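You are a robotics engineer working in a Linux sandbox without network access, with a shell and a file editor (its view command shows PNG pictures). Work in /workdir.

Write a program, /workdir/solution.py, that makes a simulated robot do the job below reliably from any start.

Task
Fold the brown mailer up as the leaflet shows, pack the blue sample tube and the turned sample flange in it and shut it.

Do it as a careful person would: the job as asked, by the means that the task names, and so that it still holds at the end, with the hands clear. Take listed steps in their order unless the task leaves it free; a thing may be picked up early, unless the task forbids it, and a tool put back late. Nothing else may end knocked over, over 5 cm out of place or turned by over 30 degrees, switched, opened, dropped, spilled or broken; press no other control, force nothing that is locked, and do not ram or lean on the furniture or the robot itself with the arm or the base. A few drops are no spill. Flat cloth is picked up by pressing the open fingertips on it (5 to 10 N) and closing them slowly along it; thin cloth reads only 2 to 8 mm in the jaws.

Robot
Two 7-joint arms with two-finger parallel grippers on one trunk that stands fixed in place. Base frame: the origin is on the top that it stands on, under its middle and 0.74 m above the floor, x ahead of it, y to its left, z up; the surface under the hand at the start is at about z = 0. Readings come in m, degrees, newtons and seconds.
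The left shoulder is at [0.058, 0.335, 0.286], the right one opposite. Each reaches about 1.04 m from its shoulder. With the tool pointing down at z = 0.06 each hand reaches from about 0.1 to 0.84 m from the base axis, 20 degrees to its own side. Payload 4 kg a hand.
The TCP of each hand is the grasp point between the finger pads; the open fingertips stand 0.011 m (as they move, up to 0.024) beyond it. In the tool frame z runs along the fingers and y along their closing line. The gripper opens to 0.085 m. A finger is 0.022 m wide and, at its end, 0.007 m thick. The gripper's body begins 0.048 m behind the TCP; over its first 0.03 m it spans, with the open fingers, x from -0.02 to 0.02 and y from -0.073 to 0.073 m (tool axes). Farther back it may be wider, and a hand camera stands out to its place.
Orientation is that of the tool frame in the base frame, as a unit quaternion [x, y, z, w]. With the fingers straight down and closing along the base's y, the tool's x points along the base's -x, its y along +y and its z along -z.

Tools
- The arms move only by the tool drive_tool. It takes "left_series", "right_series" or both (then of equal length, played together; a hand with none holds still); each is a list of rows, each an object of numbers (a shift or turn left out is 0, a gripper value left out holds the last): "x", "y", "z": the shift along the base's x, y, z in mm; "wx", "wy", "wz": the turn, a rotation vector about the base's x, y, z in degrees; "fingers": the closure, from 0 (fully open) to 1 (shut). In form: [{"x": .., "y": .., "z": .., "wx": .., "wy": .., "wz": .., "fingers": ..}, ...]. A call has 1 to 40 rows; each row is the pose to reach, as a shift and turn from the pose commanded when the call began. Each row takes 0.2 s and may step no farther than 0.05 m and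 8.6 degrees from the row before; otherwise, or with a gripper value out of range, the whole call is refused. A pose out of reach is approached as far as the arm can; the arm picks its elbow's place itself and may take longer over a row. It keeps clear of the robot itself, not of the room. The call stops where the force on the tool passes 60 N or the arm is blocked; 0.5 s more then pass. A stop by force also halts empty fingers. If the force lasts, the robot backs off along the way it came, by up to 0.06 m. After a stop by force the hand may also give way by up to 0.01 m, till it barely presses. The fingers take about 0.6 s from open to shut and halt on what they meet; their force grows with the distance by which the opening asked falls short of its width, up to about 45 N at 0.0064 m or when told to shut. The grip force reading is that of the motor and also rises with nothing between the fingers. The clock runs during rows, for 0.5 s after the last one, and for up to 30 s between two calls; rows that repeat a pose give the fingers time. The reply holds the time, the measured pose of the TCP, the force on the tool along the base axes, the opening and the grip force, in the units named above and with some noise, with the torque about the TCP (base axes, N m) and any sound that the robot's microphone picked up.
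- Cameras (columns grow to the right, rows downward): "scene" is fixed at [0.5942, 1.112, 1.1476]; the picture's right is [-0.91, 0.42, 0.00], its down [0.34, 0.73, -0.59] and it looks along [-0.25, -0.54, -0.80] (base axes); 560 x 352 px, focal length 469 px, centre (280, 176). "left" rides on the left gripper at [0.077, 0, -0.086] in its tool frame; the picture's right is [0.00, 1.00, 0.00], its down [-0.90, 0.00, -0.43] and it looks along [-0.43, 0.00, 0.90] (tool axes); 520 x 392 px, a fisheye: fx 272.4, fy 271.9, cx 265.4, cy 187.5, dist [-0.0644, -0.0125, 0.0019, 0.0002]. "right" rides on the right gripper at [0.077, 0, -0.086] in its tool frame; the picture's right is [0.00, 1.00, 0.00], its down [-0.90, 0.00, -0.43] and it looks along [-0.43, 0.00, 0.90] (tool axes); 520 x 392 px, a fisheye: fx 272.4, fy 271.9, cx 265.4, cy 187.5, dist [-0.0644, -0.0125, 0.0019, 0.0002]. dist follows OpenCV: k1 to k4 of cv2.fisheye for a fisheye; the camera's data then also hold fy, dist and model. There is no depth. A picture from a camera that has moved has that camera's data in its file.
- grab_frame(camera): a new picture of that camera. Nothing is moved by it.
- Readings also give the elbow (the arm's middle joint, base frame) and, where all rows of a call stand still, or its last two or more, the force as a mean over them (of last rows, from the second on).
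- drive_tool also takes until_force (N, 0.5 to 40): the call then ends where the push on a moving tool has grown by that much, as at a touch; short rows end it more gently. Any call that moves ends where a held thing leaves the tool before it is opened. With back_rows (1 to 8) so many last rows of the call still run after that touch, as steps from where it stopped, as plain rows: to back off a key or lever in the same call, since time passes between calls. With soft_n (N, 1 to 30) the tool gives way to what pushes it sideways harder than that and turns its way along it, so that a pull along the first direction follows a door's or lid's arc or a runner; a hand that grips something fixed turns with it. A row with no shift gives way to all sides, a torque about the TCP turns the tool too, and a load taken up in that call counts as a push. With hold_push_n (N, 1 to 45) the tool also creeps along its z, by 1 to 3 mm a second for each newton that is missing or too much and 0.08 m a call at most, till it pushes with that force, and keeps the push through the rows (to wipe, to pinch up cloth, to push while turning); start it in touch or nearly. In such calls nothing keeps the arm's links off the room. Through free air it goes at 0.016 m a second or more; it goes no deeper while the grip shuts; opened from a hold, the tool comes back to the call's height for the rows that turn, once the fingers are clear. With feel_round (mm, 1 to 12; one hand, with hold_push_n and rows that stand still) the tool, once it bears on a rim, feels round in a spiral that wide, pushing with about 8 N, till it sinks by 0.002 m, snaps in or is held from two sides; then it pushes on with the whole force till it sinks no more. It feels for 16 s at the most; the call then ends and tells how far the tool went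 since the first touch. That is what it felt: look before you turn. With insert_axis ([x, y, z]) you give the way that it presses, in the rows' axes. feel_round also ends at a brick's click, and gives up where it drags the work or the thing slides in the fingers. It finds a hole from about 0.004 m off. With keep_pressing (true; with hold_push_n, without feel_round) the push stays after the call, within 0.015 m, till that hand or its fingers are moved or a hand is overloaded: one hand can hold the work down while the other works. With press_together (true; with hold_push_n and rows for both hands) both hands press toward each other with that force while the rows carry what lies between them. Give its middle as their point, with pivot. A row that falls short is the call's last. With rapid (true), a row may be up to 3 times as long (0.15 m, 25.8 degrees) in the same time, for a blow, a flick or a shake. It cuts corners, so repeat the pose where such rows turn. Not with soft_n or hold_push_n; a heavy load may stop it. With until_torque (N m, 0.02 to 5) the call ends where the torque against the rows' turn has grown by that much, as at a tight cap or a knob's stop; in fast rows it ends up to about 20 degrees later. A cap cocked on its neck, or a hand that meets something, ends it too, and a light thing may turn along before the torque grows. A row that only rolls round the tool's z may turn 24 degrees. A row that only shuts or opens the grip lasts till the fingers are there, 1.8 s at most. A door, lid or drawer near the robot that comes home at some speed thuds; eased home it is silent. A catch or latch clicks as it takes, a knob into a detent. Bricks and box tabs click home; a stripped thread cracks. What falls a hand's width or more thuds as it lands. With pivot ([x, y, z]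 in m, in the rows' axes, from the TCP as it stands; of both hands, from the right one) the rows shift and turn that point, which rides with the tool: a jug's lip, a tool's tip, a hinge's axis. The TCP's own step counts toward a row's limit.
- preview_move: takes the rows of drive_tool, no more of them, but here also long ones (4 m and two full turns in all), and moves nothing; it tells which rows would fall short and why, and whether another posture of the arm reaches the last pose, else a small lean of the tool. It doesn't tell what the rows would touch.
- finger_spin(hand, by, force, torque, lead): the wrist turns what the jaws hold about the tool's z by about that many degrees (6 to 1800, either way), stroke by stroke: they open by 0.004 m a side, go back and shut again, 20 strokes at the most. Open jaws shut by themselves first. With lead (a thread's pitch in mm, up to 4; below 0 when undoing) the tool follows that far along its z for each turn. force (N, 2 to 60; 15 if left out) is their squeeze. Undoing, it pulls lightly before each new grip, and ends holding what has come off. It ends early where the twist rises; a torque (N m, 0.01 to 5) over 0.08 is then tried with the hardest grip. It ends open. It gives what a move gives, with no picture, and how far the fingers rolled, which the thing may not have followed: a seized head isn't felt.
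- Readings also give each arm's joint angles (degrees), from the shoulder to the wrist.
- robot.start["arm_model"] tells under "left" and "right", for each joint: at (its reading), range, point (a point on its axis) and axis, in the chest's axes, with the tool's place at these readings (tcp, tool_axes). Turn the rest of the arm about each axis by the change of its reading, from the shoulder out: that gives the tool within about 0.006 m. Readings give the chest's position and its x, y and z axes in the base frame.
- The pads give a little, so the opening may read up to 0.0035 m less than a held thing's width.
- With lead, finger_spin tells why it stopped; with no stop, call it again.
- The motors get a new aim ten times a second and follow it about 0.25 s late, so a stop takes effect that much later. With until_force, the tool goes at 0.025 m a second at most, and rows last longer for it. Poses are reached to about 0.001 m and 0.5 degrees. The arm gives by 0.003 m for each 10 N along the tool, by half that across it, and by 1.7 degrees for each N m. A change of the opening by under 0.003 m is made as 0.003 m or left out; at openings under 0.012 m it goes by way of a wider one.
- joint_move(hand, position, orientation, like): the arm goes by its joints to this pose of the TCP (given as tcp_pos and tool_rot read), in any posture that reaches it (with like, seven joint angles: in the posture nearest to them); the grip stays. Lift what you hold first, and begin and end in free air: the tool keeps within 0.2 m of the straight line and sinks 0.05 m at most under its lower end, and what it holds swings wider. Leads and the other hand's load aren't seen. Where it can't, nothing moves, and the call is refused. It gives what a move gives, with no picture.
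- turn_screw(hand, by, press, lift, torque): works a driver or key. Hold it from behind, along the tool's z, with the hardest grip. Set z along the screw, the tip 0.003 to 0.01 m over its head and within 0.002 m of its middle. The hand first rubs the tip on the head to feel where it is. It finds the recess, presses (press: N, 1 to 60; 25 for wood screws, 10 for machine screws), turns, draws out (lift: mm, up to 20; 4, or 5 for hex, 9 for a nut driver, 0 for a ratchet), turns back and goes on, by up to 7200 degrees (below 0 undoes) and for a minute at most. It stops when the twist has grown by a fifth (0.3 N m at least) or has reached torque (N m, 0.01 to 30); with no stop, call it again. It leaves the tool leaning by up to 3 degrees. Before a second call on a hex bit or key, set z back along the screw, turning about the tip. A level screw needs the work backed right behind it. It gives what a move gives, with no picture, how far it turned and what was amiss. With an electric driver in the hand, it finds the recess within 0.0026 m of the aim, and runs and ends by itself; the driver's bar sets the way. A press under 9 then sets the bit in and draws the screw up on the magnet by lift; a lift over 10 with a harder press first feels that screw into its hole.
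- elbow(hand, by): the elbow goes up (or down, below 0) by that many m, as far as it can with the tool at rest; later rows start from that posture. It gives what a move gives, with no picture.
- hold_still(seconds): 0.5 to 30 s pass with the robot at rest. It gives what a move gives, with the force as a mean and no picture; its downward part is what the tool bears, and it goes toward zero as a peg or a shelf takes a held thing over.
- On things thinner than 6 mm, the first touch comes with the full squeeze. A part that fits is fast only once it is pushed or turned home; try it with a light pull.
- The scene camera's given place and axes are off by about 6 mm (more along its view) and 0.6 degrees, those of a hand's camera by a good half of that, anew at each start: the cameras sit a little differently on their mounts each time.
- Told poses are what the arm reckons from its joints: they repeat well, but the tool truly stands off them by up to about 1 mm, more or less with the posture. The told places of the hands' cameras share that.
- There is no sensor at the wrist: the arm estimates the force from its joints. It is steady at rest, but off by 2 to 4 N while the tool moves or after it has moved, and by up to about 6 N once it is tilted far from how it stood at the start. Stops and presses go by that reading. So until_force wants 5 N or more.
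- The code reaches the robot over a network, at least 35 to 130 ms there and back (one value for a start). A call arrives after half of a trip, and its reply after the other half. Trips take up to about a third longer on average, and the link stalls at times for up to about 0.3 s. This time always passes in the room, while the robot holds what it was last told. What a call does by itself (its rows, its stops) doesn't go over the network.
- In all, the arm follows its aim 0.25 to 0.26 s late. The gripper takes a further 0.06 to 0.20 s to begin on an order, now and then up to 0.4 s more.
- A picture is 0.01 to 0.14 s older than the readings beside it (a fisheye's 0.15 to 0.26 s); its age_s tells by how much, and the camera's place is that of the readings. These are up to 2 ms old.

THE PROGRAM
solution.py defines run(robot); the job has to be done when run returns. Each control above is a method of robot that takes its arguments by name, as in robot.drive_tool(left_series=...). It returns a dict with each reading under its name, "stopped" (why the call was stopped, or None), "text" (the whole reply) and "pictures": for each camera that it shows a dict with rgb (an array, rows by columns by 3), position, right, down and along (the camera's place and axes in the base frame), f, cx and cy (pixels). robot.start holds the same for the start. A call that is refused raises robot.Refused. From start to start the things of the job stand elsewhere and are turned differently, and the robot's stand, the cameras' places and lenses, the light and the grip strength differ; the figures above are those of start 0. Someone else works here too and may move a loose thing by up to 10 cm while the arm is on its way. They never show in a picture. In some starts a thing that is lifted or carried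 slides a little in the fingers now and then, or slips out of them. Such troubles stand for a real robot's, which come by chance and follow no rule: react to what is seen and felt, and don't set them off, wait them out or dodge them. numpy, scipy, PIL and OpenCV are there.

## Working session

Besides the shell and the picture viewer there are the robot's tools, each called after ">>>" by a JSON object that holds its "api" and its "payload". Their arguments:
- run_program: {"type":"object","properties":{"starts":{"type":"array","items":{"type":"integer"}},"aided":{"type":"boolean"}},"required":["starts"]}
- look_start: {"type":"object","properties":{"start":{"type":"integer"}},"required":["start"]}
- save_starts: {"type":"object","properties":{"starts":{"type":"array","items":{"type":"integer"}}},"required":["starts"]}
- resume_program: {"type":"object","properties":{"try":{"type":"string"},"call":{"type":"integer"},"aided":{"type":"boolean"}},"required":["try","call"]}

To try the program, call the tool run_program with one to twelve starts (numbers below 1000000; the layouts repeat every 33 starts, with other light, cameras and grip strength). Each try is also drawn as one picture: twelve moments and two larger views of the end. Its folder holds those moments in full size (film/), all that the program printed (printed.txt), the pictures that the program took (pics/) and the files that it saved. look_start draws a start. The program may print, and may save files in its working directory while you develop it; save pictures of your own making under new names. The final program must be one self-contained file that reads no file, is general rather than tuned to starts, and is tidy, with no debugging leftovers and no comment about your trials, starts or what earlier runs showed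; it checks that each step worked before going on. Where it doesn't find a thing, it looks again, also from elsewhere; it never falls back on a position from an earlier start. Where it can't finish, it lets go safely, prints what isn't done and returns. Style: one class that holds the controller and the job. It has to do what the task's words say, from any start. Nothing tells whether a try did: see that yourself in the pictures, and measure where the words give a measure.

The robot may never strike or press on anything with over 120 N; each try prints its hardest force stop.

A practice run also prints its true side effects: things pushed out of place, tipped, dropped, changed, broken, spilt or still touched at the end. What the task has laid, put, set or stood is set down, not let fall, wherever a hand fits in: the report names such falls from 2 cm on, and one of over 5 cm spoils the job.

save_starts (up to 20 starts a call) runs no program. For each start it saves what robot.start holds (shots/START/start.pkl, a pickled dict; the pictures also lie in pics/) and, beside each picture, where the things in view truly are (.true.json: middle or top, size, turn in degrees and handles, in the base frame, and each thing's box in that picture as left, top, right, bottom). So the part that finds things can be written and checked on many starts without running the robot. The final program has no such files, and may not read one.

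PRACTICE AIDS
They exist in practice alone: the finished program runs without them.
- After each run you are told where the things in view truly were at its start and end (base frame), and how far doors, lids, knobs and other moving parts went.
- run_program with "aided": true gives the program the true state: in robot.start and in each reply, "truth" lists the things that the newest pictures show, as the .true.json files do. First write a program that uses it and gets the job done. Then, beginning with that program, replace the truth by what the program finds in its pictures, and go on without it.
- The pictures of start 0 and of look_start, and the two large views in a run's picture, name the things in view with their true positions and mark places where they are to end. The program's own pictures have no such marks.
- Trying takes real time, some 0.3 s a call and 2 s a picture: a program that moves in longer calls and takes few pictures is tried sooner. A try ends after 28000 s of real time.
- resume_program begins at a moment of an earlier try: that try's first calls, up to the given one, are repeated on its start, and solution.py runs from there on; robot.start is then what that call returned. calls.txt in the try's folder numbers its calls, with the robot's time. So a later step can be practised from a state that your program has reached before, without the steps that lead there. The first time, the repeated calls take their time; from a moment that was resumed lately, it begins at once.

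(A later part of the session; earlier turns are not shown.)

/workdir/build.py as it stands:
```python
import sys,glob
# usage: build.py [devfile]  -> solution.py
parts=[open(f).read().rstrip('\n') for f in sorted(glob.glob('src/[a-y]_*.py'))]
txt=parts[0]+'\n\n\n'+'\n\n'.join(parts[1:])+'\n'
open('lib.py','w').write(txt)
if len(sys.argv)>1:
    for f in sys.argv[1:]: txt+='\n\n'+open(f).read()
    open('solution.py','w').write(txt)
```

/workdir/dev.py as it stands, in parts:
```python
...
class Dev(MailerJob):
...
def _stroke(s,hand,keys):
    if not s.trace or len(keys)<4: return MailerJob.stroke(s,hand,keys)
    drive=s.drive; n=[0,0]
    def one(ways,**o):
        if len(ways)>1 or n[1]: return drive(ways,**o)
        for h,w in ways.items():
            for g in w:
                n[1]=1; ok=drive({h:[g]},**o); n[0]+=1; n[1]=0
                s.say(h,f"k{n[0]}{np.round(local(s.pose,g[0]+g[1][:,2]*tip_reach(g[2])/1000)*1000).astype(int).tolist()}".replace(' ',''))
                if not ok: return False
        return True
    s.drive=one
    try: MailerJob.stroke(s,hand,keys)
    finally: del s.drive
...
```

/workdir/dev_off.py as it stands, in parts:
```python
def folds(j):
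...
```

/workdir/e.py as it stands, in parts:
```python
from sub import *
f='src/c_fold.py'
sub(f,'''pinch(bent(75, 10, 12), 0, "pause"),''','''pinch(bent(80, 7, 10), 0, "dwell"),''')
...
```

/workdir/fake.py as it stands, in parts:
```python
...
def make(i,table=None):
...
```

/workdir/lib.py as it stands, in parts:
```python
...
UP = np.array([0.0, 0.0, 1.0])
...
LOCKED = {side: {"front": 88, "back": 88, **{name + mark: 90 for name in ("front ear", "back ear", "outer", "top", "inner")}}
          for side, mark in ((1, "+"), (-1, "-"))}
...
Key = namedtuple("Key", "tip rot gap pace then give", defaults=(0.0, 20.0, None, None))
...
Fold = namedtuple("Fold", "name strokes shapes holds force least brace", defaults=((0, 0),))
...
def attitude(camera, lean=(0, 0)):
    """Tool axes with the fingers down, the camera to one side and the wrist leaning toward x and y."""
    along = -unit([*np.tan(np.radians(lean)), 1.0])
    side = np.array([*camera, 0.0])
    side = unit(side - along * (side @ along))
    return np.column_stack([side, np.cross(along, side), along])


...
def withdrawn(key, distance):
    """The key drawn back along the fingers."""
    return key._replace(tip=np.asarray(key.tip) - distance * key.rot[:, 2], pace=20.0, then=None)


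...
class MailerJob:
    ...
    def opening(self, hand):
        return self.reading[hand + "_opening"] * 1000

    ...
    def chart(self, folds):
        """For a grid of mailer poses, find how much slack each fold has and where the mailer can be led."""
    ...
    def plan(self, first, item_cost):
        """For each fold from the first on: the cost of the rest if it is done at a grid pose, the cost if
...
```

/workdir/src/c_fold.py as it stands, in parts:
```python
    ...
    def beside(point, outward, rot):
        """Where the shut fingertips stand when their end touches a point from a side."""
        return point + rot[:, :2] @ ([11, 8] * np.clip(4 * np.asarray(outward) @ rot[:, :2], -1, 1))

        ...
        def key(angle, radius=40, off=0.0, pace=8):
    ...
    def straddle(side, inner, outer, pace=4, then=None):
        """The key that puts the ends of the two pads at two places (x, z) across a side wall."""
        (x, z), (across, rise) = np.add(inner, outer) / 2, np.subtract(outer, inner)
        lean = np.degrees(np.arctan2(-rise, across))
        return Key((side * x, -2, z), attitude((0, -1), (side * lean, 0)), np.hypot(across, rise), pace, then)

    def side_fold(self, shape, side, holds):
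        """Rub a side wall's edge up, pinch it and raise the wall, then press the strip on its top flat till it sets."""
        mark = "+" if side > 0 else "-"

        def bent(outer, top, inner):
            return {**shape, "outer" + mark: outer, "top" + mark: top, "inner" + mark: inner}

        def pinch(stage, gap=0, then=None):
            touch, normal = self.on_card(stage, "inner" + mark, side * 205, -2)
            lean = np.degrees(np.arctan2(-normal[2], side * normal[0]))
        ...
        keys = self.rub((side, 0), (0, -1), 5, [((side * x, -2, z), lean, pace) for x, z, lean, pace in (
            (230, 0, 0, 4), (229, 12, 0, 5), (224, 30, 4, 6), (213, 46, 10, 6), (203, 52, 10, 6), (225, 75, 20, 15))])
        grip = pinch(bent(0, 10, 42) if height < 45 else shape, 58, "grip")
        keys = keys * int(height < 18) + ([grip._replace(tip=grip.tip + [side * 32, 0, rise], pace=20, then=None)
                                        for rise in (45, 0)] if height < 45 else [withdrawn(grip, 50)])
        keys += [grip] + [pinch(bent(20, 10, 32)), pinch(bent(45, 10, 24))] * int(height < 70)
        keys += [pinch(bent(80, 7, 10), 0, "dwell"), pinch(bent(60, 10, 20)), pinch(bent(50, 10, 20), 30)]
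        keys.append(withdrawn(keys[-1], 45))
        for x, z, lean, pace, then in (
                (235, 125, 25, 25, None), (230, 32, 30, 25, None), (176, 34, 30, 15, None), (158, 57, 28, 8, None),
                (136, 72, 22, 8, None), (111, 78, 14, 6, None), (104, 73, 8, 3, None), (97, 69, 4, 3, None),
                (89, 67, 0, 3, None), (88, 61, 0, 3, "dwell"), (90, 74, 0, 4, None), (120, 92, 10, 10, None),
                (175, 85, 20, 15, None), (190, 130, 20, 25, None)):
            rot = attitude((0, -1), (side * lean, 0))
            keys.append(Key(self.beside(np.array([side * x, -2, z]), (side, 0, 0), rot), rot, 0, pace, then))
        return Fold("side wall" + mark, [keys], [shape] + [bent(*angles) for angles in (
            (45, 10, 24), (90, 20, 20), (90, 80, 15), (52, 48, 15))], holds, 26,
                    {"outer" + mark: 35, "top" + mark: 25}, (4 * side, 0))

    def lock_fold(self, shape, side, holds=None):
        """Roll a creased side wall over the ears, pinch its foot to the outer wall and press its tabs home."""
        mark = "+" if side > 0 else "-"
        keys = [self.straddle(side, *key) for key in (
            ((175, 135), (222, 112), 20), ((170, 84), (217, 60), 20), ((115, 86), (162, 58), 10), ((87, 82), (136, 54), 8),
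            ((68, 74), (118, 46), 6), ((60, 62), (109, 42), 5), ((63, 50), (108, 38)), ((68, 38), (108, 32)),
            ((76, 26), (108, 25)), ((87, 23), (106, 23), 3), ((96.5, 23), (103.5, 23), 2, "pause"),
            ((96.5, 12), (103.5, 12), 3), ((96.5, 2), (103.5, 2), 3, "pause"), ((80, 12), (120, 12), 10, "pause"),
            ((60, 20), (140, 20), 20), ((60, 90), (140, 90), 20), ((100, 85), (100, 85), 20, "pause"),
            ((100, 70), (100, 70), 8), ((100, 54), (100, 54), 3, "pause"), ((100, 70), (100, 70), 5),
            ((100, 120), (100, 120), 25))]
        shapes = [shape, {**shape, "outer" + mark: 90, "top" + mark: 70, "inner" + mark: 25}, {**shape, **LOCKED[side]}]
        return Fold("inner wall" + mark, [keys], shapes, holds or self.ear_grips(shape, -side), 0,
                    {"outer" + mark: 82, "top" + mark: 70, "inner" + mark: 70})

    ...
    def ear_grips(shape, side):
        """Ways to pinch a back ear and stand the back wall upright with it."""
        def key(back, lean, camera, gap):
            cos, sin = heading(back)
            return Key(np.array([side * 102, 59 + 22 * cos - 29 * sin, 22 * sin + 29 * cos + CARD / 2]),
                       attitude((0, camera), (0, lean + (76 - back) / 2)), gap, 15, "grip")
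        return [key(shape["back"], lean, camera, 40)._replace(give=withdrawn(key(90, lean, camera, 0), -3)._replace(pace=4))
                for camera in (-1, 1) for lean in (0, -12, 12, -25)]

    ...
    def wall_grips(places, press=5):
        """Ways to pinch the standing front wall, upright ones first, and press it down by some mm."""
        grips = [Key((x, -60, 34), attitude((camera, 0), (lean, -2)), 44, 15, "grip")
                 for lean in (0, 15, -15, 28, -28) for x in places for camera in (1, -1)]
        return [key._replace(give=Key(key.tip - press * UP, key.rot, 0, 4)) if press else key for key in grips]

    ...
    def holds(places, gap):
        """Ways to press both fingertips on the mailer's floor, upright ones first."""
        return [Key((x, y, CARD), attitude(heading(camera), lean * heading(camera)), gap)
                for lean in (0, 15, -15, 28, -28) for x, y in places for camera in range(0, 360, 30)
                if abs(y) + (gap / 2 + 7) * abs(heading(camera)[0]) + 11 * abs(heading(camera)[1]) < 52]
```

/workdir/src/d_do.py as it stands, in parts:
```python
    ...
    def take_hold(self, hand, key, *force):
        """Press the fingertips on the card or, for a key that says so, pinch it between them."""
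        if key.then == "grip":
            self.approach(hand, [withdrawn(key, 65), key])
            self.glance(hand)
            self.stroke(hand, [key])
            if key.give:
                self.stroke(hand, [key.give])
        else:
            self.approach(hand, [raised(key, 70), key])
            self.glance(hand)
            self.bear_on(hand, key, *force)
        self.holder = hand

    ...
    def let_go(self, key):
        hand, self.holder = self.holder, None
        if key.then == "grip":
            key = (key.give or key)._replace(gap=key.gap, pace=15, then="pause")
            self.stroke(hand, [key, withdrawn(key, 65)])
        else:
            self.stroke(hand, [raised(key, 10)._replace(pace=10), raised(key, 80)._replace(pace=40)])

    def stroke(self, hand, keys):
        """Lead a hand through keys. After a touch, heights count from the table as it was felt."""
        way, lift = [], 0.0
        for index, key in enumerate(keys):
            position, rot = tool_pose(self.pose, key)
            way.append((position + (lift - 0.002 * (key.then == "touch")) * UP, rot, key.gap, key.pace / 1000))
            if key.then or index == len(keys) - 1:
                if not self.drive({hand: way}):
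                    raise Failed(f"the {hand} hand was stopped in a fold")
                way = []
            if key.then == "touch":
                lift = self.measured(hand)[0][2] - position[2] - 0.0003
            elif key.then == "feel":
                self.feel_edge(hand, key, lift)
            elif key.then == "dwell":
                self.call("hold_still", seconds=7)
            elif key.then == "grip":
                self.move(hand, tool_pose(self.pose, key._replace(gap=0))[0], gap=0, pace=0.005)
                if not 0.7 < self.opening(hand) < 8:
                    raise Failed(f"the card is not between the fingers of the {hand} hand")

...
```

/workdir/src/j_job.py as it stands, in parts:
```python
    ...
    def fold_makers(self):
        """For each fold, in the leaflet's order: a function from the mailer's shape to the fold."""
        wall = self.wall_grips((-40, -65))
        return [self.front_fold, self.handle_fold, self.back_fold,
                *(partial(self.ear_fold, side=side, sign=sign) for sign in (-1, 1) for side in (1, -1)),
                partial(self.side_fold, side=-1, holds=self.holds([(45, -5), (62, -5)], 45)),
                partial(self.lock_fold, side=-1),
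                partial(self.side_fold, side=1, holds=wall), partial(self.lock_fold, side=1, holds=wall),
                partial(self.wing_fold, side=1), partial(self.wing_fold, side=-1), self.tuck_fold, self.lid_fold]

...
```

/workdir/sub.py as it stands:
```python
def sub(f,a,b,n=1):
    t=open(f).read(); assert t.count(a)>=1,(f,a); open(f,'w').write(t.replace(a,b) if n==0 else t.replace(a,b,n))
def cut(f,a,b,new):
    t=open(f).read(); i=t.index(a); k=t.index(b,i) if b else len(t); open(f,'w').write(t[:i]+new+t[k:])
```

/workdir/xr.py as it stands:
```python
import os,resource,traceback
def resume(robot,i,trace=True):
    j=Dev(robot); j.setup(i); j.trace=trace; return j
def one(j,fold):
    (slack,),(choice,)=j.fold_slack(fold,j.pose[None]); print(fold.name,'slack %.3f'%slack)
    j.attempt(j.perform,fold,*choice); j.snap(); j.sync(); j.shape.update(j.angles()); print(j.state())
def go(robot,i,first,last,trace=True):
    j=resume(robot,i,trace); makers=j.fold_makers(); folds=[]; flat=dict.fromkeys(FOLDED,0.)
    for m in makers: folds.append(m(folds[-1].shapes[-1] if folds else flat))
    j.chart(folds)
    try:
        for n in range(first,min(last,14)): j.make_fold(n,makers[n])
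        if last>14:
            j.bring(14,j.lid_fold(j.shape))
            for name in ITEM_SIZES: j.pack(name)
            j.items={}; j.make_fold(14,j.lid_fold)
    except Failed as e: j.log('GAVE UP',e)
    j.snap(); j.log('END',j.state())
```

```bash
cd /workdir; export OMP_NUM_THREADS=1; python - <<'E'
from sub import *
sub('src/c_fold.py','''            ((76, 26), (108, 25)), ((87, 23), (106, 23), 3), ((96.5, 23), (103.5, 23), 2, "pause"),
            ((96.5, 12), (103.5, 12), 3), ((96.5, 2), (103.5, 2), 3, "pause"), ((80, 12), (120, 12), 10, "pause"),
            ((60, 20), (140, 20), 20), ((60, 90), (140, 90), 20), ((100, 85), (100, 85), 20, "pause"),''',
'''            ((72, 24), (108, 22)), ((76, 11), (107, 11)), ((88, 13), (106, 13)), ((100, 17), (100, 17), 3, "grip"),
            ((91, 13), (109, 13), 2, "pause"), ((60, 14), (140, 14), 20, "pause"), ((60, 90), (140, 90), 20),
            ((100, 85), (100, 85), 20, "pause"),''')
sub('src/c_fold.py','''(89, 67, 0, 3, None), (88, 61, 0, 3, "dwell"),''','''(89, 67, 0, 3, None), (88, 61, 0, 3, None), (90, 53, 0, 3, "dwell"),''')
sub('src/d_do.py','0.7 < self.opening(hand) < 8','0.7 < self.opening(hand) < 13')
sub('src/j_job.py','holds=self.holds([(45, -5), (62, -5)], 45)','holds=self.wall_grips((40, 65))')
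E
cat > x.py <<'E'
def run(robot):
    go(robot,5,7,9)
E
python build.py dev.py xr.py x.py
```

```text
(no output)
```

>>> {"api": "resume_program", "payload": {"try": "058_start5", "call": 397, "aided": true}}

```text
start 5: the program ran to its end; ended at 974 s after 179 calls; force stops 0; side effects: none; picture: runs/060_start5/film.png
truly, at the start (base frame, m): brown mailer middle [0.262, 0.394, 0.002], turned -149.0 degrees; blue sample tube middle [0.412, 0.588, 0.01], turned 168.0 degrees; brown mailer inside top [0.264, 0.391, 0.003], turned -149.0 degrees; turned sample flange middle [0.043, 0.151, 0.009], turned -16.0 degrees; leaflet middle [0.455, 0.012, 0.133], turned -144.0 degrees; brown mailer left inner wall middle [0.436, 0.501, 0.002], turned to 0.0 degrees (shut 90.0, open 0.0); brown mailer left front ear middle [0.323, 0.536, 0.002], turned to -0.0 degrees (shut 90.0, open 0.0); brown mailer left wall top middle [0.407, 0.483, 0.002], turned to 0.0 degrees (shut 90.0, open 0.0); brown mailer left outer wall middle [0.377, 0.465, 0.002], turned to -0.0 degrees (shut 90.0, open 0.0); brown mailer tuck flap middle [0.4, 0.168, 0.002], turned to -0.0 degrees (shut 90.0, open 0.0); brown mailer right lid wing middle [0.258, 0.18, 0.002], turned to 0.0 degrees (shut 90.0, open 0.0); brown mailer lid middle [0.356, 0.241, 0.002], turned to -0.0 degrees (shut 90.0, open 0.0); brown mailer left back ear middle [0.416, 0.384, 0.002], turned to 0.0 degrees (shut 90.0, open 0.0); brown mailer front wall middle [0.215, 0.471, 0.002], turned to 0.0 degrees (shut 90.0, open 0.0); brown mailer right back ear middle [0.201, 0.252, 0.002], turned to 0.0 degrees (shut 90.0, open 0.0); brown mailer left lid wing middle [0.454, 0.301, 0.002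], turned to 0.0 degrees (shut 90.0, open 0.0)
truly, at the end (base frame, m): brown mailer middle [0.379, 0.359, 0.002], turned -140.0 degrees; blue sample tube middle [0.575, 0.746, 0.01], turned 0.0 degrees; brown mailer inside top [0.382, 0.356, 0.003], turned -140.0 degrees; turned sample flange middle [0.043, 0.151, 0.009], turned -16.0 degrees; brown mailer left lid wing middle [0.531, 0.356, 0.112], turned to 0.4 degrees (shut 90.0, open 0.0); brown mailer right lid wing middle [0.354, 0.209, 0.112], turned to -0.2 degrees (shut 90.0, open 0.0); brown mailer tuck flap middle [0.474, 0.245, 0.181], turned to 0.5 degrees (shut 90.0, open 0.0); brown mailer left inner wall middle [0.467, 0.432, 0.068], turned to 67.2 degrees (shut 90.0, open 0.0); brown mailer lid middle [0.443, 0.283, 0.111], turned to -28.5 degrees (shut 90.0, open 0.0); brown mailer left wall top middle [0.489, 0.451, 0.054], turned to 40.7 degrees (shut 90.0, open 0.0); brown mailer left back ear middle [0.481, 0.396, 0.035], turned to 85.7 degrees (shut 90.0, open 0.0); brown mailer left outer wall middle [0.474, 0.438, 0.026], turned to 50.4 degrees (shut 90.0, open 0.0); brown mailer left front ear middle [0.435, 0.452, 0.034], turned to 83.8 degrees (shut 90.0, open 0.0); brown mailer right back ear middle [0.323, 0.265, 0.035], turned to 83.3 degrees (shut 90.0, open 0.0); brown mailer back wall middle [0.419, 0.311, 0.033], turned to 83.4 degrees (shut 90.0, open 0.0); brown mailer right front ear middle [0.278, 0.321, 0.034], turned to 85.3 degrees (shut 90.0, open 0.0)
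truly, parts that move: brown mailer left inner wall turns from 90 (shut) to 0 (open) degrees: 0 at the start, 0 to 115.4 on the way, 67.2 at the end; brown mailer left front ear turns from 90 (shut) to 0 (open) degrees: -0 at the start, -0 to 111.5 on the way, 83.8 at the end; brown mailer left wall top turns from 90 (shut) to 0 (open) degrees: 0 at the start, 0 to 74 on the way, 40.7 at the end; brown mailer left outer wall turns from 90 (shut) to 0 (open) degrees: -0 at the start, -0 to 91.1 on the way, 50.4 at the end; brown mailer tuck flap turns from 90 (shut) to 0 (open) degrees: -0 at the start, -0 to 0.6 on the way, 0.5 at the end; brown mailer right lid wing turns from 90 (shut) to 0 (open) degrees: 0 at the start, -0.2 to 0 on the way, -0.2 at the end; brown mailer lid turns from 90 (shut) to 0 (open) degrees: -0 at the start, -29.4 to -0 on the way, -28.5 at the end; brown mailer left back ear turns from 90 (shut) to 0 (open) degrees: 0 at the start, 0 to 101.4 on the way, 85.7 at the end
```

```bash
cd /workdir; grep -vE " k(1|2|3|4|5|6|7|8|9|10|11|18|19|20|21|22|23)\[" runs/060_start5/steps.txt | sed '/INNER/,$d' | cut -c1-150;  sed -n '/INNER/,$p' runs/060_start5/steps.txt | head -24 | cut -c1-150
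```

```text
1 t687 SIDE WALL- left [ 0.366  0.36  -2.269] slack 0.014 k -258,-2,30 hold 40,-60,34 88,2,-47 -47,3,-88
23 t745       k12[-193,-2,27] -192,-2,27 op58/0 F 1,0,2 H5 o-=1 t-=12 i-=13
24 t747       k13[-193,-2,28] -191,-2,27 op3/30 F 4,-1,1 H6 [0.366 b=71 o-=6 t-=21 i-=25
25 t749       k14[-183,-2,54] -182,-3,53 op3/31 F 4,1,0 H6 [0.367 0.363 0.003 t1] o-=25 t-=18 i-=18 o+=1
26 t750       k15[-158,-2,82] -157,-2,82 op3/31 F 1,0,-4 H6 [0.368 0.004 fe-=86 o-=51 t-=13 i-=13
27 t752       k16[-111,-2,101] -112,-3,100 op3/31 F -3,-1,-6 H9 [0.367 0.007 t3] fe-=89 be-=88 o-=85 t-=5 i-=4 o+=3
29 t761       k17[-137,-2,94] -137,-3,93 op3/31 F 3,0,-2 H8 0.005 t2] fe-=87 be-=86 o-=66 t-=10 i-=12 o+=2
36 t770       k24[-143,-2,68] -143,-2,69 op0/29 F 0,1,1 H7 0.361 fe-=87 o-=68 t-=12 i-=13
37 t772       k25[-119,-2,75] -118,-3,75 op0/29 F -1,0,0 H6 fe-=89 be-=88 o-=86 t-=13
38 t773       k26[-112,-2,71] -113,-2,72 op0/29 F -3,2,1 H8 0.360 0.002 t0] fe-=90 be-=92 o-=90 t-=16
39 t774       k27[-105,-2,68] -109,-2,70 op0/30 F -6,0,4 H9 [0.365 0.358 fe-=94 be-=93 o-=91 t-=25 i-=17
40 t776       k28[-97,-2,66] -105,-1,70 op0/29 F -11,-2,3 H7 [0.363 0.357 -131.0 fe-=112 be-=95 t-=34
41 t777       k29[-96,-2,60] -103,-1,69 op0/29 F -8,-2,15 H7 be-=97 t-=45 i-=14
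42 t778       k30[-98,-2,52] -103,-1,66 op0/29 F -3,-3,30 H9 b=72 fe-=102 be-=101 t-=62 i-=11
44 t787       k31[-98,-2,73] -99,-3,74 op0/29 F -2,1,2 H8 [0.364 0.358 fe-=90 be-=96 o-=90 t-=48 i-=13
45 t789       k32[-128,-2,90] -127,-3,90 op0/29 F 1,-1,-1 H4 [0.365 0.360 -130.0 fe-=87 be-=86 o-=65 t-=38
46 t790       k33[-183,-2,82] -182,-3,81 op0/29 F 0,0,0 H5 fe-=85 o-=50 t-=35 i-=12 o+=0
47 t791       k34[-198,-2,127] -197,-3,127 op0/29 F 2,0,0 H5 
58 t805   at -5,-1,0 f=88 b=72 lid=-29 fe-=85 fe+=86 be-=86 be+=83 o-=50 t-=35 i-=12
58 t805 INNER WALL- left [ 0.365  0.36  -2.269] slack 0.030 k -198,-2,124 hold 102,38,32 0,-100,4 0,-4,-100
65 t818       k1[-194,-2,72] -193,-3,71 op52/0 F 0,0,1 H9 -131.0 b=82 be+=89
66 t820       k2[-139,-2,72] -138,-2,72 op55/0 F -1,0,2 H9 fe-=87 o-=70 t-=40 i-=13
67 t821       k3[-111,-2,68] -112,-3,68 op55/0 F 1,0,2 H10 fe-=89 be-=89 o-=86 t-=45 i-=15
68 t823       k4[-93,-2,60] -94,-2,60 op58/0 F 0,2,4 H9 fe-=90 be-=91 o-=90 t-=57 i-=21
69 t824       k5[-84,-2,52] -85,-3,53 op54/0 F -1,1,3 H9 -130.0 t-=63 i-=33
70 t825       k6[-86,-2,44] -85,-2,45 op47/0 F 0,1,4 H9 f=87 be-=90 t-=66 i-=51
71 t826       k7[-88,-2,35] -88,-2,35 op41/0 F 0,1,2 H9 0.361 t1] be-=89 o-=89 t-=72 i-=63
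72 t828       k8[-90,-2,23] -90,-2,23 op36/1 F 2,1,0 H9 -131.0 t0] fe-=89 o-=88 t-=74 i-=76
73 t829       k9[-91,-2,11] -91,-2,11 op32/0 F 2,0,0 H9 o-=89 t-=72 i-=87
74 t830       k10[-97,-2,13] -96,-2,12 op18/1 F 2,0,-3 H9 0.003 t1] fe-=90 i-=99
75 t831       k11[-100,-2,17] -100,-3,15 op9/36 F -1,1,-4 H9 0.004 be-=90 o-=90 t-=70 i-=110 o+=1
76 t832       k12[-100,-2,17] -100,-3,15 op9/36 F 0,1,-4 H9 b=83
77 t835       k13[-100,-2,13] -100,-3,13 op18/1 F 1,-1,0 H9 0.002 b=82 t-=66 i-=107
78 t836       k14[-100,-2,14] -100,-3,13 op80/0 F 1,-1,2 H9 t0] fe-=89 be-=89 o-=87 t-=55 i-=85
79 t837       k15[-100,-2,90] -100,-2,90 op80/0 F 0,1,-1 H8 [0.369 0.363 -133.0 b=81 fe-=84 be-=86 be+=87 o-=52 t-=40 i-=61
80 t838       k16[-100,-2,85] -100,-3,85 op0/29 F -1,1,-1 H8 0.362 o-=46 t-=41 i-=63
81 t839       k17[-100,-2,70] -100,-3,70 op0/29 F 1,0,2 H8 be+=86 t-=46 i-=72
82 t841       k18[-100,-2,54] -103,-2,69 op0/29 F 3,-5,33 H7 b=82 be-=81 o-=44 t-=40 i-=80
83 t842       k19[-100,-2,70] -100,-2,70 op0/29 F -1,0,1 H8 be-=87 o-=46 t-=41 i-=78
84 t843       k20[-100,-2,120] -100,-2,120 op0/28 F -1,0,-1 H8 be-=86 i-=61
97 t860   at -4,2,-3 b=82 t-=41 i-=61
97 t860 INNER WALL- left [ 0.369  0.362 -2.321] slack 0.030 k -198,-2,124 hold 102,34,28 0,-100,-5 0,5,-100
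106 t875       k1[-193,-2,72] -194,-3,72 op52/0 F 2,0,2 H5 0.361 -134.0 b=86 lid=-28 fe+=85 be+=89 o-=47
```

```bash
cd /workdir; export OMP_NUM_THREADS=1; python - <<'E'
from sub import *
cut('src/c_fold.py','''        for x, z, lean, pace, then in (
                (235, 125, 25, 25, None)''','''        keys = [self.straddle(side, *key) for key in (''','''        return Fold("side wall" + mark, [keys], [shape] + [bent(*angles) for angles in (
            (45, 10, 24), (90, 20, 20), (45, 12, 14))], holds, 26, {"outer" + mark: 30}, (4 * side, 0))

    def lock_fold(self, shape, side, holds=None):
        """Press the strip on top of a side wall flat till it sets, roll the inner wall over the ears,
        pinch its foot to the outer wall and press its tabs home."""
        mark = "+" if side > 0 else "-"
        keys = []
        for x, z, lean, pace, then in (
                (235, 125, 25, 25, None), (230, 32, 30, 25, None), (176, 34, 30, 15, None), (158, 57, 28, 8, None),
                (136, 72, 22, 8, None), (111, 78, 14, 6, None), (104, 73, 8, 3, None), (97, 69, 4, 3, None),
                (89, 67, 0, 3, None), (88, 61, 0, 3, None), (90, 53, 0, 3, "dwell"), (90, 74, 0, 4, None),
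                (120, 92, 10, 10, None), (175, 100, 20, 15, None)) * (shape["inner" + mark] < 45):
            rot = attitude((0, -1), (side * lean, 0))
            keys.append(Key(self.beside(np.array([side * x, -2, z]), (side, 0, 0), rot), rot, 0, pace, then))
''')
sub('src/c_fold.py','''        keys = [self.straddle(side, *key) for key in (''','''        keys += [self.straddle(side, *key) for key in (''')
sub('src/c_fold.py','''Rub a side wall's edge up, pinch it and raise the wall, then press the strip on its top flat till it sets.''','''Rub a side wall's edge up, pinch it and raise the wall till it sets.''')
sub('src/c_fold.py','''key(90, lean, camera, 0), -3)''','''key(90, lean, camera, 0), -8)''')
sub('src/c_fold.py','''shapes = [shape, {**shape, "outer" + mark: 90, "top" + mark: 70, "inner" + mark: 25}, {**shape, **LOCKED[side]}]''','''shapes = [shape, *({**shape, "outer" + mark: 90, "top" + mark: top, "inner" + mark: 20} for top in (20, 75)),
                  {**shape, **LOCKED[side]}]''')
sub('src/j_job.py','holds=self.wall_grips((40, 65))','holds=self.holds([(45, -5), (62, -5)], 45)')
E
sed -n '/def side_fold/,/def wall_grips/p' src/c_fold.py | tail -48; python build.py;  cat > t19.py <<'E'
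from fake import *
for i in map(int,sys.argv[1:]):
    j=make(i); folds=[]
    for m in j.fold_makers(): folds.append(m(folds[-1].shapes[-1] if folds else j.shape))
    j.chart(folds); P=j.plan(1,0)
    print(i,[f"{(s.slack>0.003).sum()}/{(s.slack>0.02).sum()}" for s in j.stages[7:11]],f"cost {P[0].here.min():.0f} from7 {P[6].here.min():.0f}",flush=True)
E
(python t19.py 0 13 17 > /tmp/a.txt &  python t19.py 5 28 3 > /tmp/b.txt; wait; cat /tmp/a.txt /tmp/b.txt)
```

```text
        keys = self.rub((side, 0), (0, -1), 5, [((side * x, -2, z), lean, pace) for x, z, lean, pace in (
            (230, 0, 0, 4), (229, 12, 0, 5), (224, 30, 4, 6), (213, 46, 10, 6), (203, 52, 10, 6), (225, 75, 20, 15))])
        grip = pinch(bent(0, 10, 42) if height < 45 else shape, 58, "grip")
        keys = keys * int(height < 18) + ([grip._replace(tip=grip.tip + [side * 32, 0, rise], pace=20, then=None)
                                        for rise in (45, 0)] if height < 45 else [withdrawn(grip, 50)])
        keys += [grip] + [pinch(bent(20, 10, 32)), pinch(bent(45, 10, 24))] * int(height < 70)
        keys += [pinch(bent(80, 7, 10), 0, "dwell"), pinch(bent(60, 10, 20)), pinch(bent(50, 10, 20), 30)]
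        keys.append(withdrawn(keys[-1], 45))
        return Fold("side wall" + mark, [keys], [shape] + [bent(*angles) for angles in (
            (45, 10, 24), (90, 20, 20), (45, 12, 14))], holds, 26, {"outer" + mark: 30}, (4 * side, 0))

    def lock_fold(self, shape, side, holds=None):
        """Press the strip on top of a side wall flat till it sets, roll the inner wall over the ears,
        pinch its foot to the outer wall and press its tabs home."""
        mark = "+" if side > 0 else "-"
        keys = []
        for x, z, lean, pace, then in (
                (235, 125, 25, 25, None), (230, 32, 30, 25, None), (176, 34, 30, 15, None), (158, 57, 28, 8, None),
                (136, 72, 22, 8, None), (111, 78, 14, 6, None), (104, 73, 8, 3, None), (97, 69, 4, 3, None),
                (89, 67, 0, 3, None), (88, 61, 0, 3, None), (90, 53, 0, 3, "dwell"), (90, 74, 0, 4, None),
                (120, 92, 10, 10, None), (175, 100, 20, 15, None)) * (shape["inner" + mark] < 45):
            rot = attitude((0, -1), (side * lean, 0))
            keys.append(Key(self.beside(np.array([side * x, -2, z]), (side, 0, 0), rot), rot, 0, pace, then))
        keys += [self.straddle(side, *key) for key in (
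            ((175, 135), (222, 112), 20), ((170, 84), (217, 60), 20), ((115, 86), (162, 58), 10), ((87, 82), (136, 54), 8),
            ((68, 74), (118, 46), 6), ((60, 62), (109, 42), 5), ((63, 50), (108, 38)), ((68, 38), (108, 32)),
            ((72, 24), (108, 22)), ((76, 11), (107, 11)), ((88, 13), (106, 13)), ((100, 17), (100, 17), 3, "grip"),
            ((91, 13), (109, 13), 2, "pause"), ((60, 14), (140, 14), 20, "pause"), ((60, 90), (140, 90), 20),
            ((100, 85), (100, 85), 20, "pause"),
            ((100, 70), (100, 70), 8), ((100, 54), (100, 54), 3, "pause"), ((100, 70), (100, 70), 5),
            ((100, 120), (100, 120), 25))]
        shapes = [shape, *({**shape, "outer" + mark: 90, "top" + mark: top, "inner" + mark: 20} for top in (20, 75)),
                  {**shape, **LOCKED[side]}]
        return Fold("inner wall" + mark, [keys], shapes, holds or self.ear_grips(shape, -side), 0,
                    {"outer" + mark: 82, "top" + mark: 70, "inner" + mark: 70})

    @staticmethod
    def ear_grips(shape, side):
        """Ways to pinch a back ear and stand the back wall upright with it."""
        def key(back, lean, camera, gap):
            cos, sin = heading(back)
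            return Key(np.array([side * 102, 59 + 22 * cos - 29 * sin, 22 * sin + 29 * cos + CARD / 2]),
                       attitude((0, camera), (0, lean + (76 - back) / 2)), gap, 15, "grip")
        return [key(shape["back"], lean, camera, 40)._replace(give=withdrawn(key(90, lean, camera, 0), -8)._replace(pace=4))
                for camera in (-1, 1) for lean in (0, -12, 12, -25)]

    @staticmethod
    def wall_grips(places, press=5):
0 ['461/212', '305/141', '425/223', '408/221'] cost 187 from7 105
13 ['588/175', '491/200', '272/60', '468/135'] cost 163 from7 94
17 ['680/226', '555/187', '630/267', '811/310'] cost 116 from7 64
5 ['448/221', '344/163', '442/245', '451/233'] cost 187 from7 104
28 ['555/275', '510/254', '628/358', '664/319'] cost 155 from7 98
3 ['465/77', '387/96', '512/149', '669/218'] cost 122 from7 68
```

```bash
cd /workdir; export OMP_NUM_THREADS=1; cat > x.py <<'E'
def run(robot):
    j=resume(robot,5); M=j.fold_makers()
    one(j,M[7](j.shape)); one(j,M[8](j.shape))
E
python build.py dev.py xr.py x.py
```

```text
(no output)
```

>>> {"api": "resume_program", "payload": {"try": "058_start5", "call": 397, "aided": true}}

```text
start 5: the program ran to its end; ended at 805 s after 80 calls; force stops 0; side effects: none; picture: runs/061_start5/film.png
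truly, at the start (base frame, m): brown mailer middle [0.262, 0.394, 0.002], turned -149.0 degrees; blue sample tube middle [0.412, 0.588, 0.01], turned 168.0 degrees; brown mailer inside top [0.264, 0.391, 0.003], turned -149.0 degrees; turned sample flange middle [0.043, 0.151, 0.009], turned -16.0 degrees; leaflet middle [0.455, 0.012, 0.133], turned -144.0 degrees; brown mailer left inner wall middle [0.436, 0.501, 0.002], turned to 0.0 degrees (shut 90.0, open 0.0); brown mailer left front ear middle [0.323, 0.536, 0.002], turned to -0.0 degrees (shut 90.0, open 0.0); brown mailer left wall top middle [0.407, 0.483, 0.002], turned to 0.0 degrees (shut 90.0, open 0.0); brown mailer left outer wall middle [0.377, 0.465, 0.002], turned to -0.0 degrees (shut 90.0, open 0.0); brown mailer tuck flap middle [0.4, 0.168, 0.002], turned to -0.0 degrees (shut 90.0, open 0.0); brown mailer right lid wing middle [0.258, 0.18, 0.002], turned to 0.0 degrees (shut 90.0, open 0.0); brown mailer lid middle [0.356, 0.241, 0.002], turned to -0.0 degrees (shut 90.0, open 0.0); brown mailer left back ear middle [0.416, 0.384, 0.002], turned to 0.0 degrees (shut 90.0, open 0.0); brown mailer front wall middle [0.215, 0.471, 0.002], turned to 0.0 degrees (shut 90.0, open 0.0); brown mailer right back ear middle [0.201, 0.252, 0.002], turned to 0.0 degrees (shut 90.0, open 0.0); brown mailer left lid wing middle [0.454, 0.301, 0.002], turned to 0.0 degrees (shut 90.0, open 0.0)
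truly, at the end (base frame, m): brown mailer middle [0.369, 0.362, 0.002], turned -132.0 degrees; blue sample tube middle [0.575, 0.746, 0.01], turned 0.0 degrees; brown mailer inside top [0.372, 0.359, 0.003], turned -132.0 degrees; turned sample flange middle [0.043, 0.151, 0.009], turned -16.0 degrees; brown mailer right back ear middle [0.327, 0.261, 0.034], turned to 83.4 degrees (shut 90.0, open 0.0); brown mailer right lid wing middle [0.365, 0.21, 0.112], turned to -0.2 degrees (shut 90.0, open 0.0); brown mailer left wall top middle [0.436, 0.437, 0.066], turned to 69.7 degrees (shut 90.0, open 0.0); brown mailer right front ear middle [0.274, 0.31, 0.034], turned to 85.5 degrees (shut 90.0, open 0.0); brown mailer right outer wall middle [0.279, 0.261, 0.002], turned to 0.8 degrees (shut 90.0, open 0.0); brown mailer left inner wall middle [0.433, 0.433, 0.036], turned to 107.6 degrees (shut 90.0, open 0.0); brown mailer left lid wing middle [0.519, 0.383, 0.112], turned to 0.4 degrees (shut 90.0, open 0.0); brown mailer left outer wall middle [0.438, 0.439, 0.033], turned to 89.7 degrees (shut 90.0, open 0.0); brown mailer left front ear middle [0.409, 0.46, 0.034], turned to 89.5 degrees (shut 90.0, open 0.0); brown mailer left back ear middle [0.463, 0.413, 0.034], turned to 89.5 degrees (shut 90.0, open 0.0); brown mailer right wall top middle [0.256, 0.235, 0.002], turned to -0.0 degrees (shut 90.0, open 0.0); brown mailer lid middle [0.442, 0.297, 0.112], turned to -28.9 degrees (shut 90.0, open 0.0)
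truly, parts that move: brown mailer left inner wall turns from 90 (shut) to 0 (open) degrees: 0 at the start, 0 to 110 on the way, 107.6 at the end; brown mailer left front ear turns from 90 (shut) to 0 (open) degrees: -0 at the start, -0 to 113.6 on the way, 89.5 at the end; brown mailer left wall top turns from 90 (shut) to 0 (open) degrees: 0 at the start, 0 to 90.7 on the way, 69.7 at the end; brown mailer left outer wall turns from 90 (shut) to 0 (open) degrees: -0 at the start, -0 to 92 on the way, 89.7 at the end; brown mailer tuck flap turns from 90 (shut) to 0 (open) degrees: -0 at the start, -0 to 0.6 on the way, 0.6 at the end; brown mailer right lid wing turns from 90 (shut) to 0 (open) degrees: 0 at the start, -0.2 to 0 on the way, -0.2 at the end; brown mailer lid turns from 90 (shut) to 0 (open) degrees: -0 at the start, -29.4 to -0 on the way, -28.9 at the end; brown mailer left back ear turns from 90 (shut) to 0 (open) degrees: 0 at the start, 0 to 107.3 on the way, 89.5 at the end
side wall- slack 0.023
[0.367 0.360 0.002 -130.0 t0] f=86 b=72 lid=-29 fe-=84 fe+=86 be-=86 be+=83 o-=44 t-=15 i-=7 o+=0 t+=-0 i+=-0
inner wall- slack 0.030
[0.369 0.362 0.002 -132.0 t0] f=84 b=84 lid=-29 fe-=90 fe+=86 be-=90 be+=83 o-=90 t-=70 i-=108 o+=1 t+=-0 i+=-0
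```

```bash
cd /workdir; sed -n '/INNER/,$p' runs/061_start5/steps.txt | head -40 | cut -c1-150
```

```text
32 t734 INNER WALL- left [ 0.367  0.36  -2.269] slack 0.030 k -242,-2,122 hold 102,38,32 0,-100,4 0,-4,-100
41 t751       k1[-237,-2,28] -237,-2,29 op0/29 F 2,1,2 H15 [0.366 0.359 -131.0 b=83 be+=90 o-=44 o+=0
42 t752       k2[-183,-2,30] -183,-2,31 op0/29 F 0,0,1 H14 0.360
43 t753       k3[-165,-2,53] -165,-2,54 op0/29 F 0,1,0 H14 o-=53 t-=16
44 t755       k4[-143,-2,69] -143,-2,70 op0/29 F 1,0,0 H14 fe-=86 o-=64 t-=18 i-=8
45 t756       k5[-119,-2,76] -119,-2,77 op0/29 F -2,-1,-1 H14 [0.365 -130.0 fe-=88 be-=88 o-=79 t-=19
46 t758       k6[-112,-2,72] -112,-1,72 op0/29 F 0,0,2 H14 fe-=89 be-=89 o-=86 t-=18
47 t760       k7[-105,-2,68] -106,-2,69 op0/28 F -4,-1,2 H14 fe-=90 be-=90 o-=90 t-=26
48 t761       k8[-97,-2,67] -102,-2,69 op0/29 F -7,-2,3 H14 fe-=113 be-=107 o-=92 t-=36 i-=10
49 t762       k9[-96,-2,61] -101,-2,68 op0/29 F -5,-3,13 H14 fe-=114 t-=42
50 t763       k10[-98,-2,53] -103,-1,65 op0/29 F -1,-4,25 H13 fe-=109 be-=104 t-=51
52 t773       k11[-98,-2,74] -98,-1,74 op0/29 F -1,0,0 H13 [0.362 -129.0 b=84 fe-=94 be-=93 be+=91 o-=91 t-=36 i-=7
53 t774       k12[-128,-2,91] -127,-1,91 op0/29 F 1,-1,2 H13 fe-=86 be-=86 be+=92 o-=66 t-=31 i-=8
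54 t775       k13[-183,-2,97] -182,-1,97 op0/29 F 1,0,0 H13 0.361 o-=52 t-=29 i-=7
55 t776       k14[-198,-2,124] -199,-1,123 op52/0 F 1,0,2 H14 f=85
56 t778       k15[-194,-2,72] -194,-1,71 op52/0 F 1,0,2 H13 fe-=84
57 t780       k16[-139,-2,72] -139,-1,72 op56/0 F -1,0,2 H13 fe-=87 be-=87 be+=91 o-=74 t-=31
58 t781       k17[-111,-2,68] -111,-2,68 op56/0 F 0,0,3 H14 -128.0 fe-=90 be-=90 be+=92 o-=90 t-=37 i-=9
59 t783       k18[-93,-2,60] -94,-1,60 op57/1 F -1,0,3 H13 [0.361 fe-=91 be-=91 t-=61 i-=15
60 t784       k19[-84,-2,52] -85,-1,52 op54/0 F 0,1,3 H13 fe-=90 be-=90 t-=81
61 t785       k20[-86,-2,44] -85,-1,45 op47/1 F 1,1,2 H12 t-=88 i-=26
62 t786       k21[-88,-2,35] -87,-1,35 op41/1 F 1,0,3 H13 t-=89 i-=46
63 t788       k22[-90,-2,23] -90,-1,23 op36/1 F 1,1,3 H12 t-=90 i-=62
64 t789       k23[-91,-2,11] -91,-1,10 op31/1 F 1,-1,1 H12 f=84 t-=91 i-=72
65 t790       k24[-97,-2,13] -94,0,12 op20/6 F 5,2,-1 H12 [0.363 0.362 -129.0 fe-=89 be-=89 be+=91 o-=89 t-=79 i-=90
66 t791       k25[-100,-2,17] -99,-1,15 op10/24 F 2,1,-4 H12 [0.362 0.363 0.003 t1] fe-=90 be-=90 o-=90 t-=70 i-=110 o+=1
67 t792       k26[-100,-2,17] -99,-1,15 op10/24 F 2,2,-4 H12 [0.363
68 t793       k27[-100,-2,13] -100,-1,12 op18/0 F 0,-1,0 H11 0.002 t0] i-=108
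69 t794       k28[-100,-2,14] -100,-1,13 op80/0 F 1,-1,-1 H12 
70 t796       k29[-100,-2,90] -100,-1,90 op80/0 F 0,-1,-1 H12 
71 t797       k30[-100,-2,85] -99,-1,84 op0/28 F 0,-2,-1 H11 
72 t798       k31[-100,-2,70] -100,-1,69 op0/29 F 0,1,0 H12 
73 t800       k32[-100,-2,54] -100,-1,67 op0/29 F 4,-4,29 H11 i-=107
74 t801       k33[-100,-2,70] -100,-1,69 op0/29 F 0,0,0 H11 i-=108
75 t802       k34[-100,-2,120] -100,-1,120 op0/28 F 1,-1,-1 H12 
```

```bash
cd /workdir; export OMP_NUM_THREADS=1; python - <<'E'
from sub import *
sub('src/c_fold.py','''(104, 73, 8, 3, None), (97, 69, 4, 3, None),
                (89, 67, 0, 3, None), (88, 61, 0, 3, None), (90, 53, 0, 3, "dwell"), (90, 74, 0, 4, None),''','''(104, 74, 8, 3, None), (96, 72, 4, 3, None),
                (84, 70, 0, 3, None), (82, 62, 0, 3, None), (85, 53, 0, 3, "dwell"), (88, 74, 0, 4, None),''')
sub('src/c_fold.py','lean + (76 - back) / 2','lean + 82 - back')
sub('src/c_fold.py','key(90, lean, camera, 0), -8)','key(91, lean, camera, 0), -7)')
E
python build.py dev.py xr.py x.py
```

```text
(no output)
```

>>> {"api": "resume_program", "payload": {"try": "061_start5", "call": 397, "aided": true}}

```text
start 5: the program ran to its end; ended at 813 s after 80 calls; force stops 0; side effects: none; picture: runs/062_start5/film.png
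truly, at the start (base frame, m): brown mailer middle [0.262, 0.394, 0.002], turned -149.0 degrees; blue sample tube middle [0.412, 0.588, 0.01], turned 168.0 degrees; brown mailer inside top [0.264, 0.391, 0.003], turned -149.0 degrees; turned sample flange middle [0.043, 0.151, 0.009], turned -16.0 degrees; leaflet middle [0.455, 0.012, 0.133], turned -144.0 degrees; brown mailer left inner wall middle [0.436, 0.501, 0.002], turned to 0.0 degrees (shut 90.0, open 0.0); brown mailer left front ear middle [0.323, 0.536, 0.002], turned to -0.0 degrees (shut 90.0, open 0.0); brown mailer left wall top middle [0.407, 0.483, 0.002], turned to 0.0 degrees (shut 90.0, open 0.0); brown mailer left outer wall middle [0.377, 0.465, 0.002], turned to -0.0 degrees (shut 90.0, open 0.0); brown mailer tuck flap middle [0.4, 0.168, 0.002], turned to -0.0 degrees (shut 90.0, open 0.0); brown mailer right lid wing middle [0.258, 0.18, 0.002], turned to 0.0 degrees (shut 90.0, open 0.0); brown mailer lid middle [0.356, 0.241, 0.002], turned to -0.0 degrees (shut 90.0, open 0.0); brown mailer left back ear middle [0.416, 0.384, 0.002], turned to 0.0 degrees (shut 90.0, open 0.0); brown mailer front wall middle [0.215, 0.471, 0.002], turned to 0.0 degrees (shut 90.0, open 0.0); brown mailer right back ear middle [0.201, 0.252, 0.002], turned to 0.0 degrees (shut 90.0, open 0.0); brown mailer left lid wing middle [0.454, 0.301, 0.002], turned to 0.0 degrees (shut 90.0, open 0.0)
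truly, at the end (base frame, m): brown mailer middle [0.371, 0.356, 0.002], turned -132.0 degrees; blue sample tube middle [0.575, 0.746, 0.01], turned 0.0 degrees; brown mailer inside top [0.374, 0.353, 0.003], turned -132.0 degrees; turned sample flange middle [0.043, 0.151, 0.009], turned -16.0 degrees; brown mailer right back ear middle [0.328, 0.256, 0.035], turned to 83.3 degrees (shut 90.0, open 0.0); brown mailer right front ear middle [0.276, 0.305, 0.034], turned to 85.5 degrees (shut 90.0, open 0.0); brown mailer left inner wall middle [0.448, 0.441, 0.069], turned to 62.1 degrees (shut 90.0, open 0.0); brown mailer right outer wall middle [0.28, 0.257, 0.002], turned to 0.8 degrees (shut 90.0, open 0.0); brown mailer right lid wing middle [0.367, 0.203, 0.111], turned to -0.2 degrees (shut 90.0, open 0.0); brown mailer left wall top middle [0.468, 0.462, 0.053], turned to 44.9 degrees (shut 90.0, open 0.0); brown mailer right wall top middle [0.256, 0.231, 0.002], turned to 0.0 degrees (shut 90.0, open 0.0); brown mailer left front ear middle [0.414, 0.456, 0.034], turned to 83.8 degrees (shut 90.0, open 0.0); brown mailer left lid wing middle [0.522, 0.374, 0.111], turned to 0.4 degrees (shut 90.0, open 0.0); brown mailer left back ear middle [0.466, 0.407, 0.035], turned to 85.7 degrees (shut 90.0, open 0.0); brown mailer left outer wall middle [0.454, 0.447, 0.026], turned to 50.1 degrees (shut 90.0, open 0.0); brown mailer back wall middle [0.417, 0.314, 0.033], turned to 83.3 degrees (shut 90.0, open 0.0)
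truly, parts that move: brown mailer left inner wall turns from 90 (shut) to 0 (open) degrees: 0 at the start, 0 to 111.4 on the way, 62.1 at the end; brown mailer left front ear turns from 90 (shut) to 0 (open) degrees: -0 at the start, -0 to 91 on the way, 83.8 at the end; brown mailer left wall top turns from 90 (shut) to 0 (open) degrees: 0 at the start, 0 to 79.1 on the way, 44.9 at the end; brown mailer left outer wall turns from 90 (shut) to 0 (open) degrees: -0 at the start, -0 to 90.5 on the way, 50.1 at the end; brown mailer tuck flap turns from 90 (shut) to 0 (open) degrees: -0 at the start, -0 to 0.6 on the way, 0.6 at the end; brown mailer right lid wing turns from 90 (shut) to 0 (open) degrees: 0 at the start, -0.2 to 0 on the way, -0.2 at the end; brown mailer lid turns from 90 (shut) to 0 (open) degrees: -0 at the start, -29.4 to -0 on the way, -28.9 at the end; brown mailer left back ear turns from 90 (shut) to 0 (open) degrees: 0 at the start, 0 to 90.8 on the way, 85.7 at the end
side wall- slack 0.023
[0.366 0.359 0.002 -130.0 t0] f=86 b=71 lid=-29 fe-=84 fe+=86 be-=86 be+=83 o-=44 t-=13 i-=8 o+=0 t+=-0 i+=-0
inner wall- slack 0.030
[0.371 0.356 0.002 -132.0 t0] f=84 b=83 lid=-29 fe-=84 fe+=86 be-=86 be+=83 o-=50 t-=45 i-=62 o+=1 t+=0 i+=-0
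```

```bash
cd /workdir; sed -n '/INNER/,$p' runs/062_start5/steps.txt | head -40 | grep -vE " k(2|3|4|5|12|14|15|28|30|31|34)\[" | cut -c1-150
```

```text
32 t736 INNER WALL- left [ 0.366  0.359 -2.269] slack 0.030 k -242,-2,122 hold 102,39,32 0,-100,-2 0,2,-100
41 t756       k1[-237,-2,28] -237,-3,28 op0/29 F 1,0,1 H7 0.356 -131.0 b=92 be+=90 o-=44 i-=8 o+=0
46 t763       k6[-112,-2,73] -112,-3,73 op0/29 F -2,-1,0 H5 fe-=89 o-=85 t-=16
47 t764       k7[-104,-2,71] -105,-2,73 op0/29 F -3,-1,0 H6 [0.365 fe-=90 be-=90 o-=90 t-=19
48 t766       k8[-92,-2,70] -97,-3,73 op0/29 F -8,-3,2 H7 [0.363 0.355 -129.0 fe-=91 be-=91 be+=92 t-=35 i-=14
49 t767       k9[-90,-2,62] -93,-3,68 op0/29 F -4,-4,10 H7 fe-=90 be-=90 t-=65
50 t768       k10[-93,-2,53] -93,-3,67 op0/26 F 4,-5,30 H7 [0.364 t-=70
52 t778       k11[-96,-2,74] -96,-2,74 op0/29 F -1,0,0 H7 fe-=89 be+=91 o-=87 t-=50 i-=10
54 t780       k13[-183,-2,97] -182,-3,97 op0/29 F 2,-1,2 H6 f=85 o-=50 t-=44
57 t785       k16[-139,-2,72] -139,-2,73 op56/0 F 1,0,0 H7 fe-=85 be-=89 o-=63 t-=50
58 t786       k17[-111,-2,68] -111,-3,68 op56/0 F 0,0,2 H6 fe-=88 o-=78 t-=58 i-=11
59 t788       k18[-93,-2,60] -93,-2,61 op59/0 F 1,0,2 H6 fe-=90 be-=90 o-=90 t-=62 i-=12
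60 t790       k19[-84,-2,52] -85,-2,54 op52/1 F -1,0,5 H7 t-=73 i-=23
61 t791       k20[-86,-2,44] -85,-2,45 op47/1 F 1,0,3 H7 b=91 be+=92 o-=89 i-=44
62 t792       k21[-88,-2,35] -88,-2,36 op41/1 F 1,-1,2 H7 fe-=89 t-=74 i-=64
63 t793       k22[-90,-2,23] -89,-3,24 op37/1 F 2,-3,1 H6 i-=79
64 t794       k23[-91,-2,11] -91,-2,11 op31/1 F 2,-1,1 H6 f=84 t-=75 i-=88
65 t795       k24[-97,-2,13] -95,-2,12 op18/1 F 4,0,-2 H5 [0.365 0.358 be+=91 i-=96
66 t796       k25[-100,-2,17] -100,-2,16 op9/36 F 3,-1,-3 H5 [0.366 0.359 0.004 t1] fe-=90 be+=90 o-=90 t-=69 i-=111 o+=1
67 t797       k26[-100,-2,17] -100,-2,16 op9/35 F 3,-1,-3 H5 
68 t801       k27[-100,-2,13] -100,-3,13 op18/0 F 1,0,-1 H5 0.002 -130.0 t0] i-=107
70 t803       k29[-100,-2,90] -100,-3,91 op80/0 F 0,-1,-2 H5 [0.370 0.357 -132.0 b=92 fe-=84 be-=88 be+=88 o-=51 t-=44 i-=62 t+=0
73 t807       k32[-100,-2,54] -101,-3,66 op0/26 F 3,-3,27 H5 fe-=82 o-=49 t-=46 i-=73
74 t808       k33[-100,-2,70] -100,-3,70 op0/26 F 1,0,1 H5 fe-=84 o-=50 i-=70
```

```bash
cd /workdir; export OMP_NUM_THREADS=1; python - <<'E'
from sub import *
sub('src/c_fold.py','''        """Ways to pinch a back ear and stand the back wall upright with it."""''','''        """Ways to pinch a back ear, tip the back wall till the ear meets the floor and ease it back to just
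        short of upright, where neither wall nor ears are in the way of the side wall's top."""''')
sub('src/c_fold.py','''        return [key(shape["back"], lean, camera, 40)._replace(give=withdrawn(key(91, lean, camera, 0), -7)._replace(pace=4))
                for camera in (-1, 1) for lean in (0, -12, 12, -25)]''','''        return [key(shape["back"], lean, camera, 40)._replace(
            give=[withdrawn(key(back, lean, camera, 0), -8)._replace(pace=3) for back in (95, 88)])
            for camera in (-1, 1) for lean in (0, -12, 12, -25)]''')
sub('src/c_fold.py','give=Key(key.tip - press * UP, key.rot, 0, 4))','give=[Key(key.tip - press * UP, key.rot, 0, 4)])')
sub('src/d_do.py','''            self.stroke(hand, [key])
            if key.give:
                self.stroke(hand, [key.give])''','''            self.stroke(hand, [key, *(key.give or ())])''')
sub('src/d_do.py','key = (key.give or key)._replace','key = (key.give or [key])[-1]._replace')
sub('src/c_fold.py','''((72, 24), (108, 22)), ((76, 11), (107, 11)), ((88, 13), (106, 13)), ((100, 17), (100, 17), 3, "grip"),
            ((91, 13), (109, 13), 2, "pause"), ((60, 14), (140, 14), 20, "pause"), ((60, 90), (140, 90), 20),
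            ((100, 85), (100, 85), 20, "pause"),
''','''((73, 24), (108, 22)), ((79, 16), (107, 16)), ((87, 18), (106, 18), 3),
            ((96.5, 22), (103.5, 22), 2, "pause"), ((96.5, 3), (103.5, 3), 2, "pause"),
            ((60, 12), (140, 12), 20, "pause"), ((60, 90), (140, 90), 20), ((100, 85), (100, 85), 20, "pause"),
''')
sub('dev.py','len(keys)<4','len(keys)<3')
E
python build.py dev.py xr.py x.py
```

```text
(no output)
```

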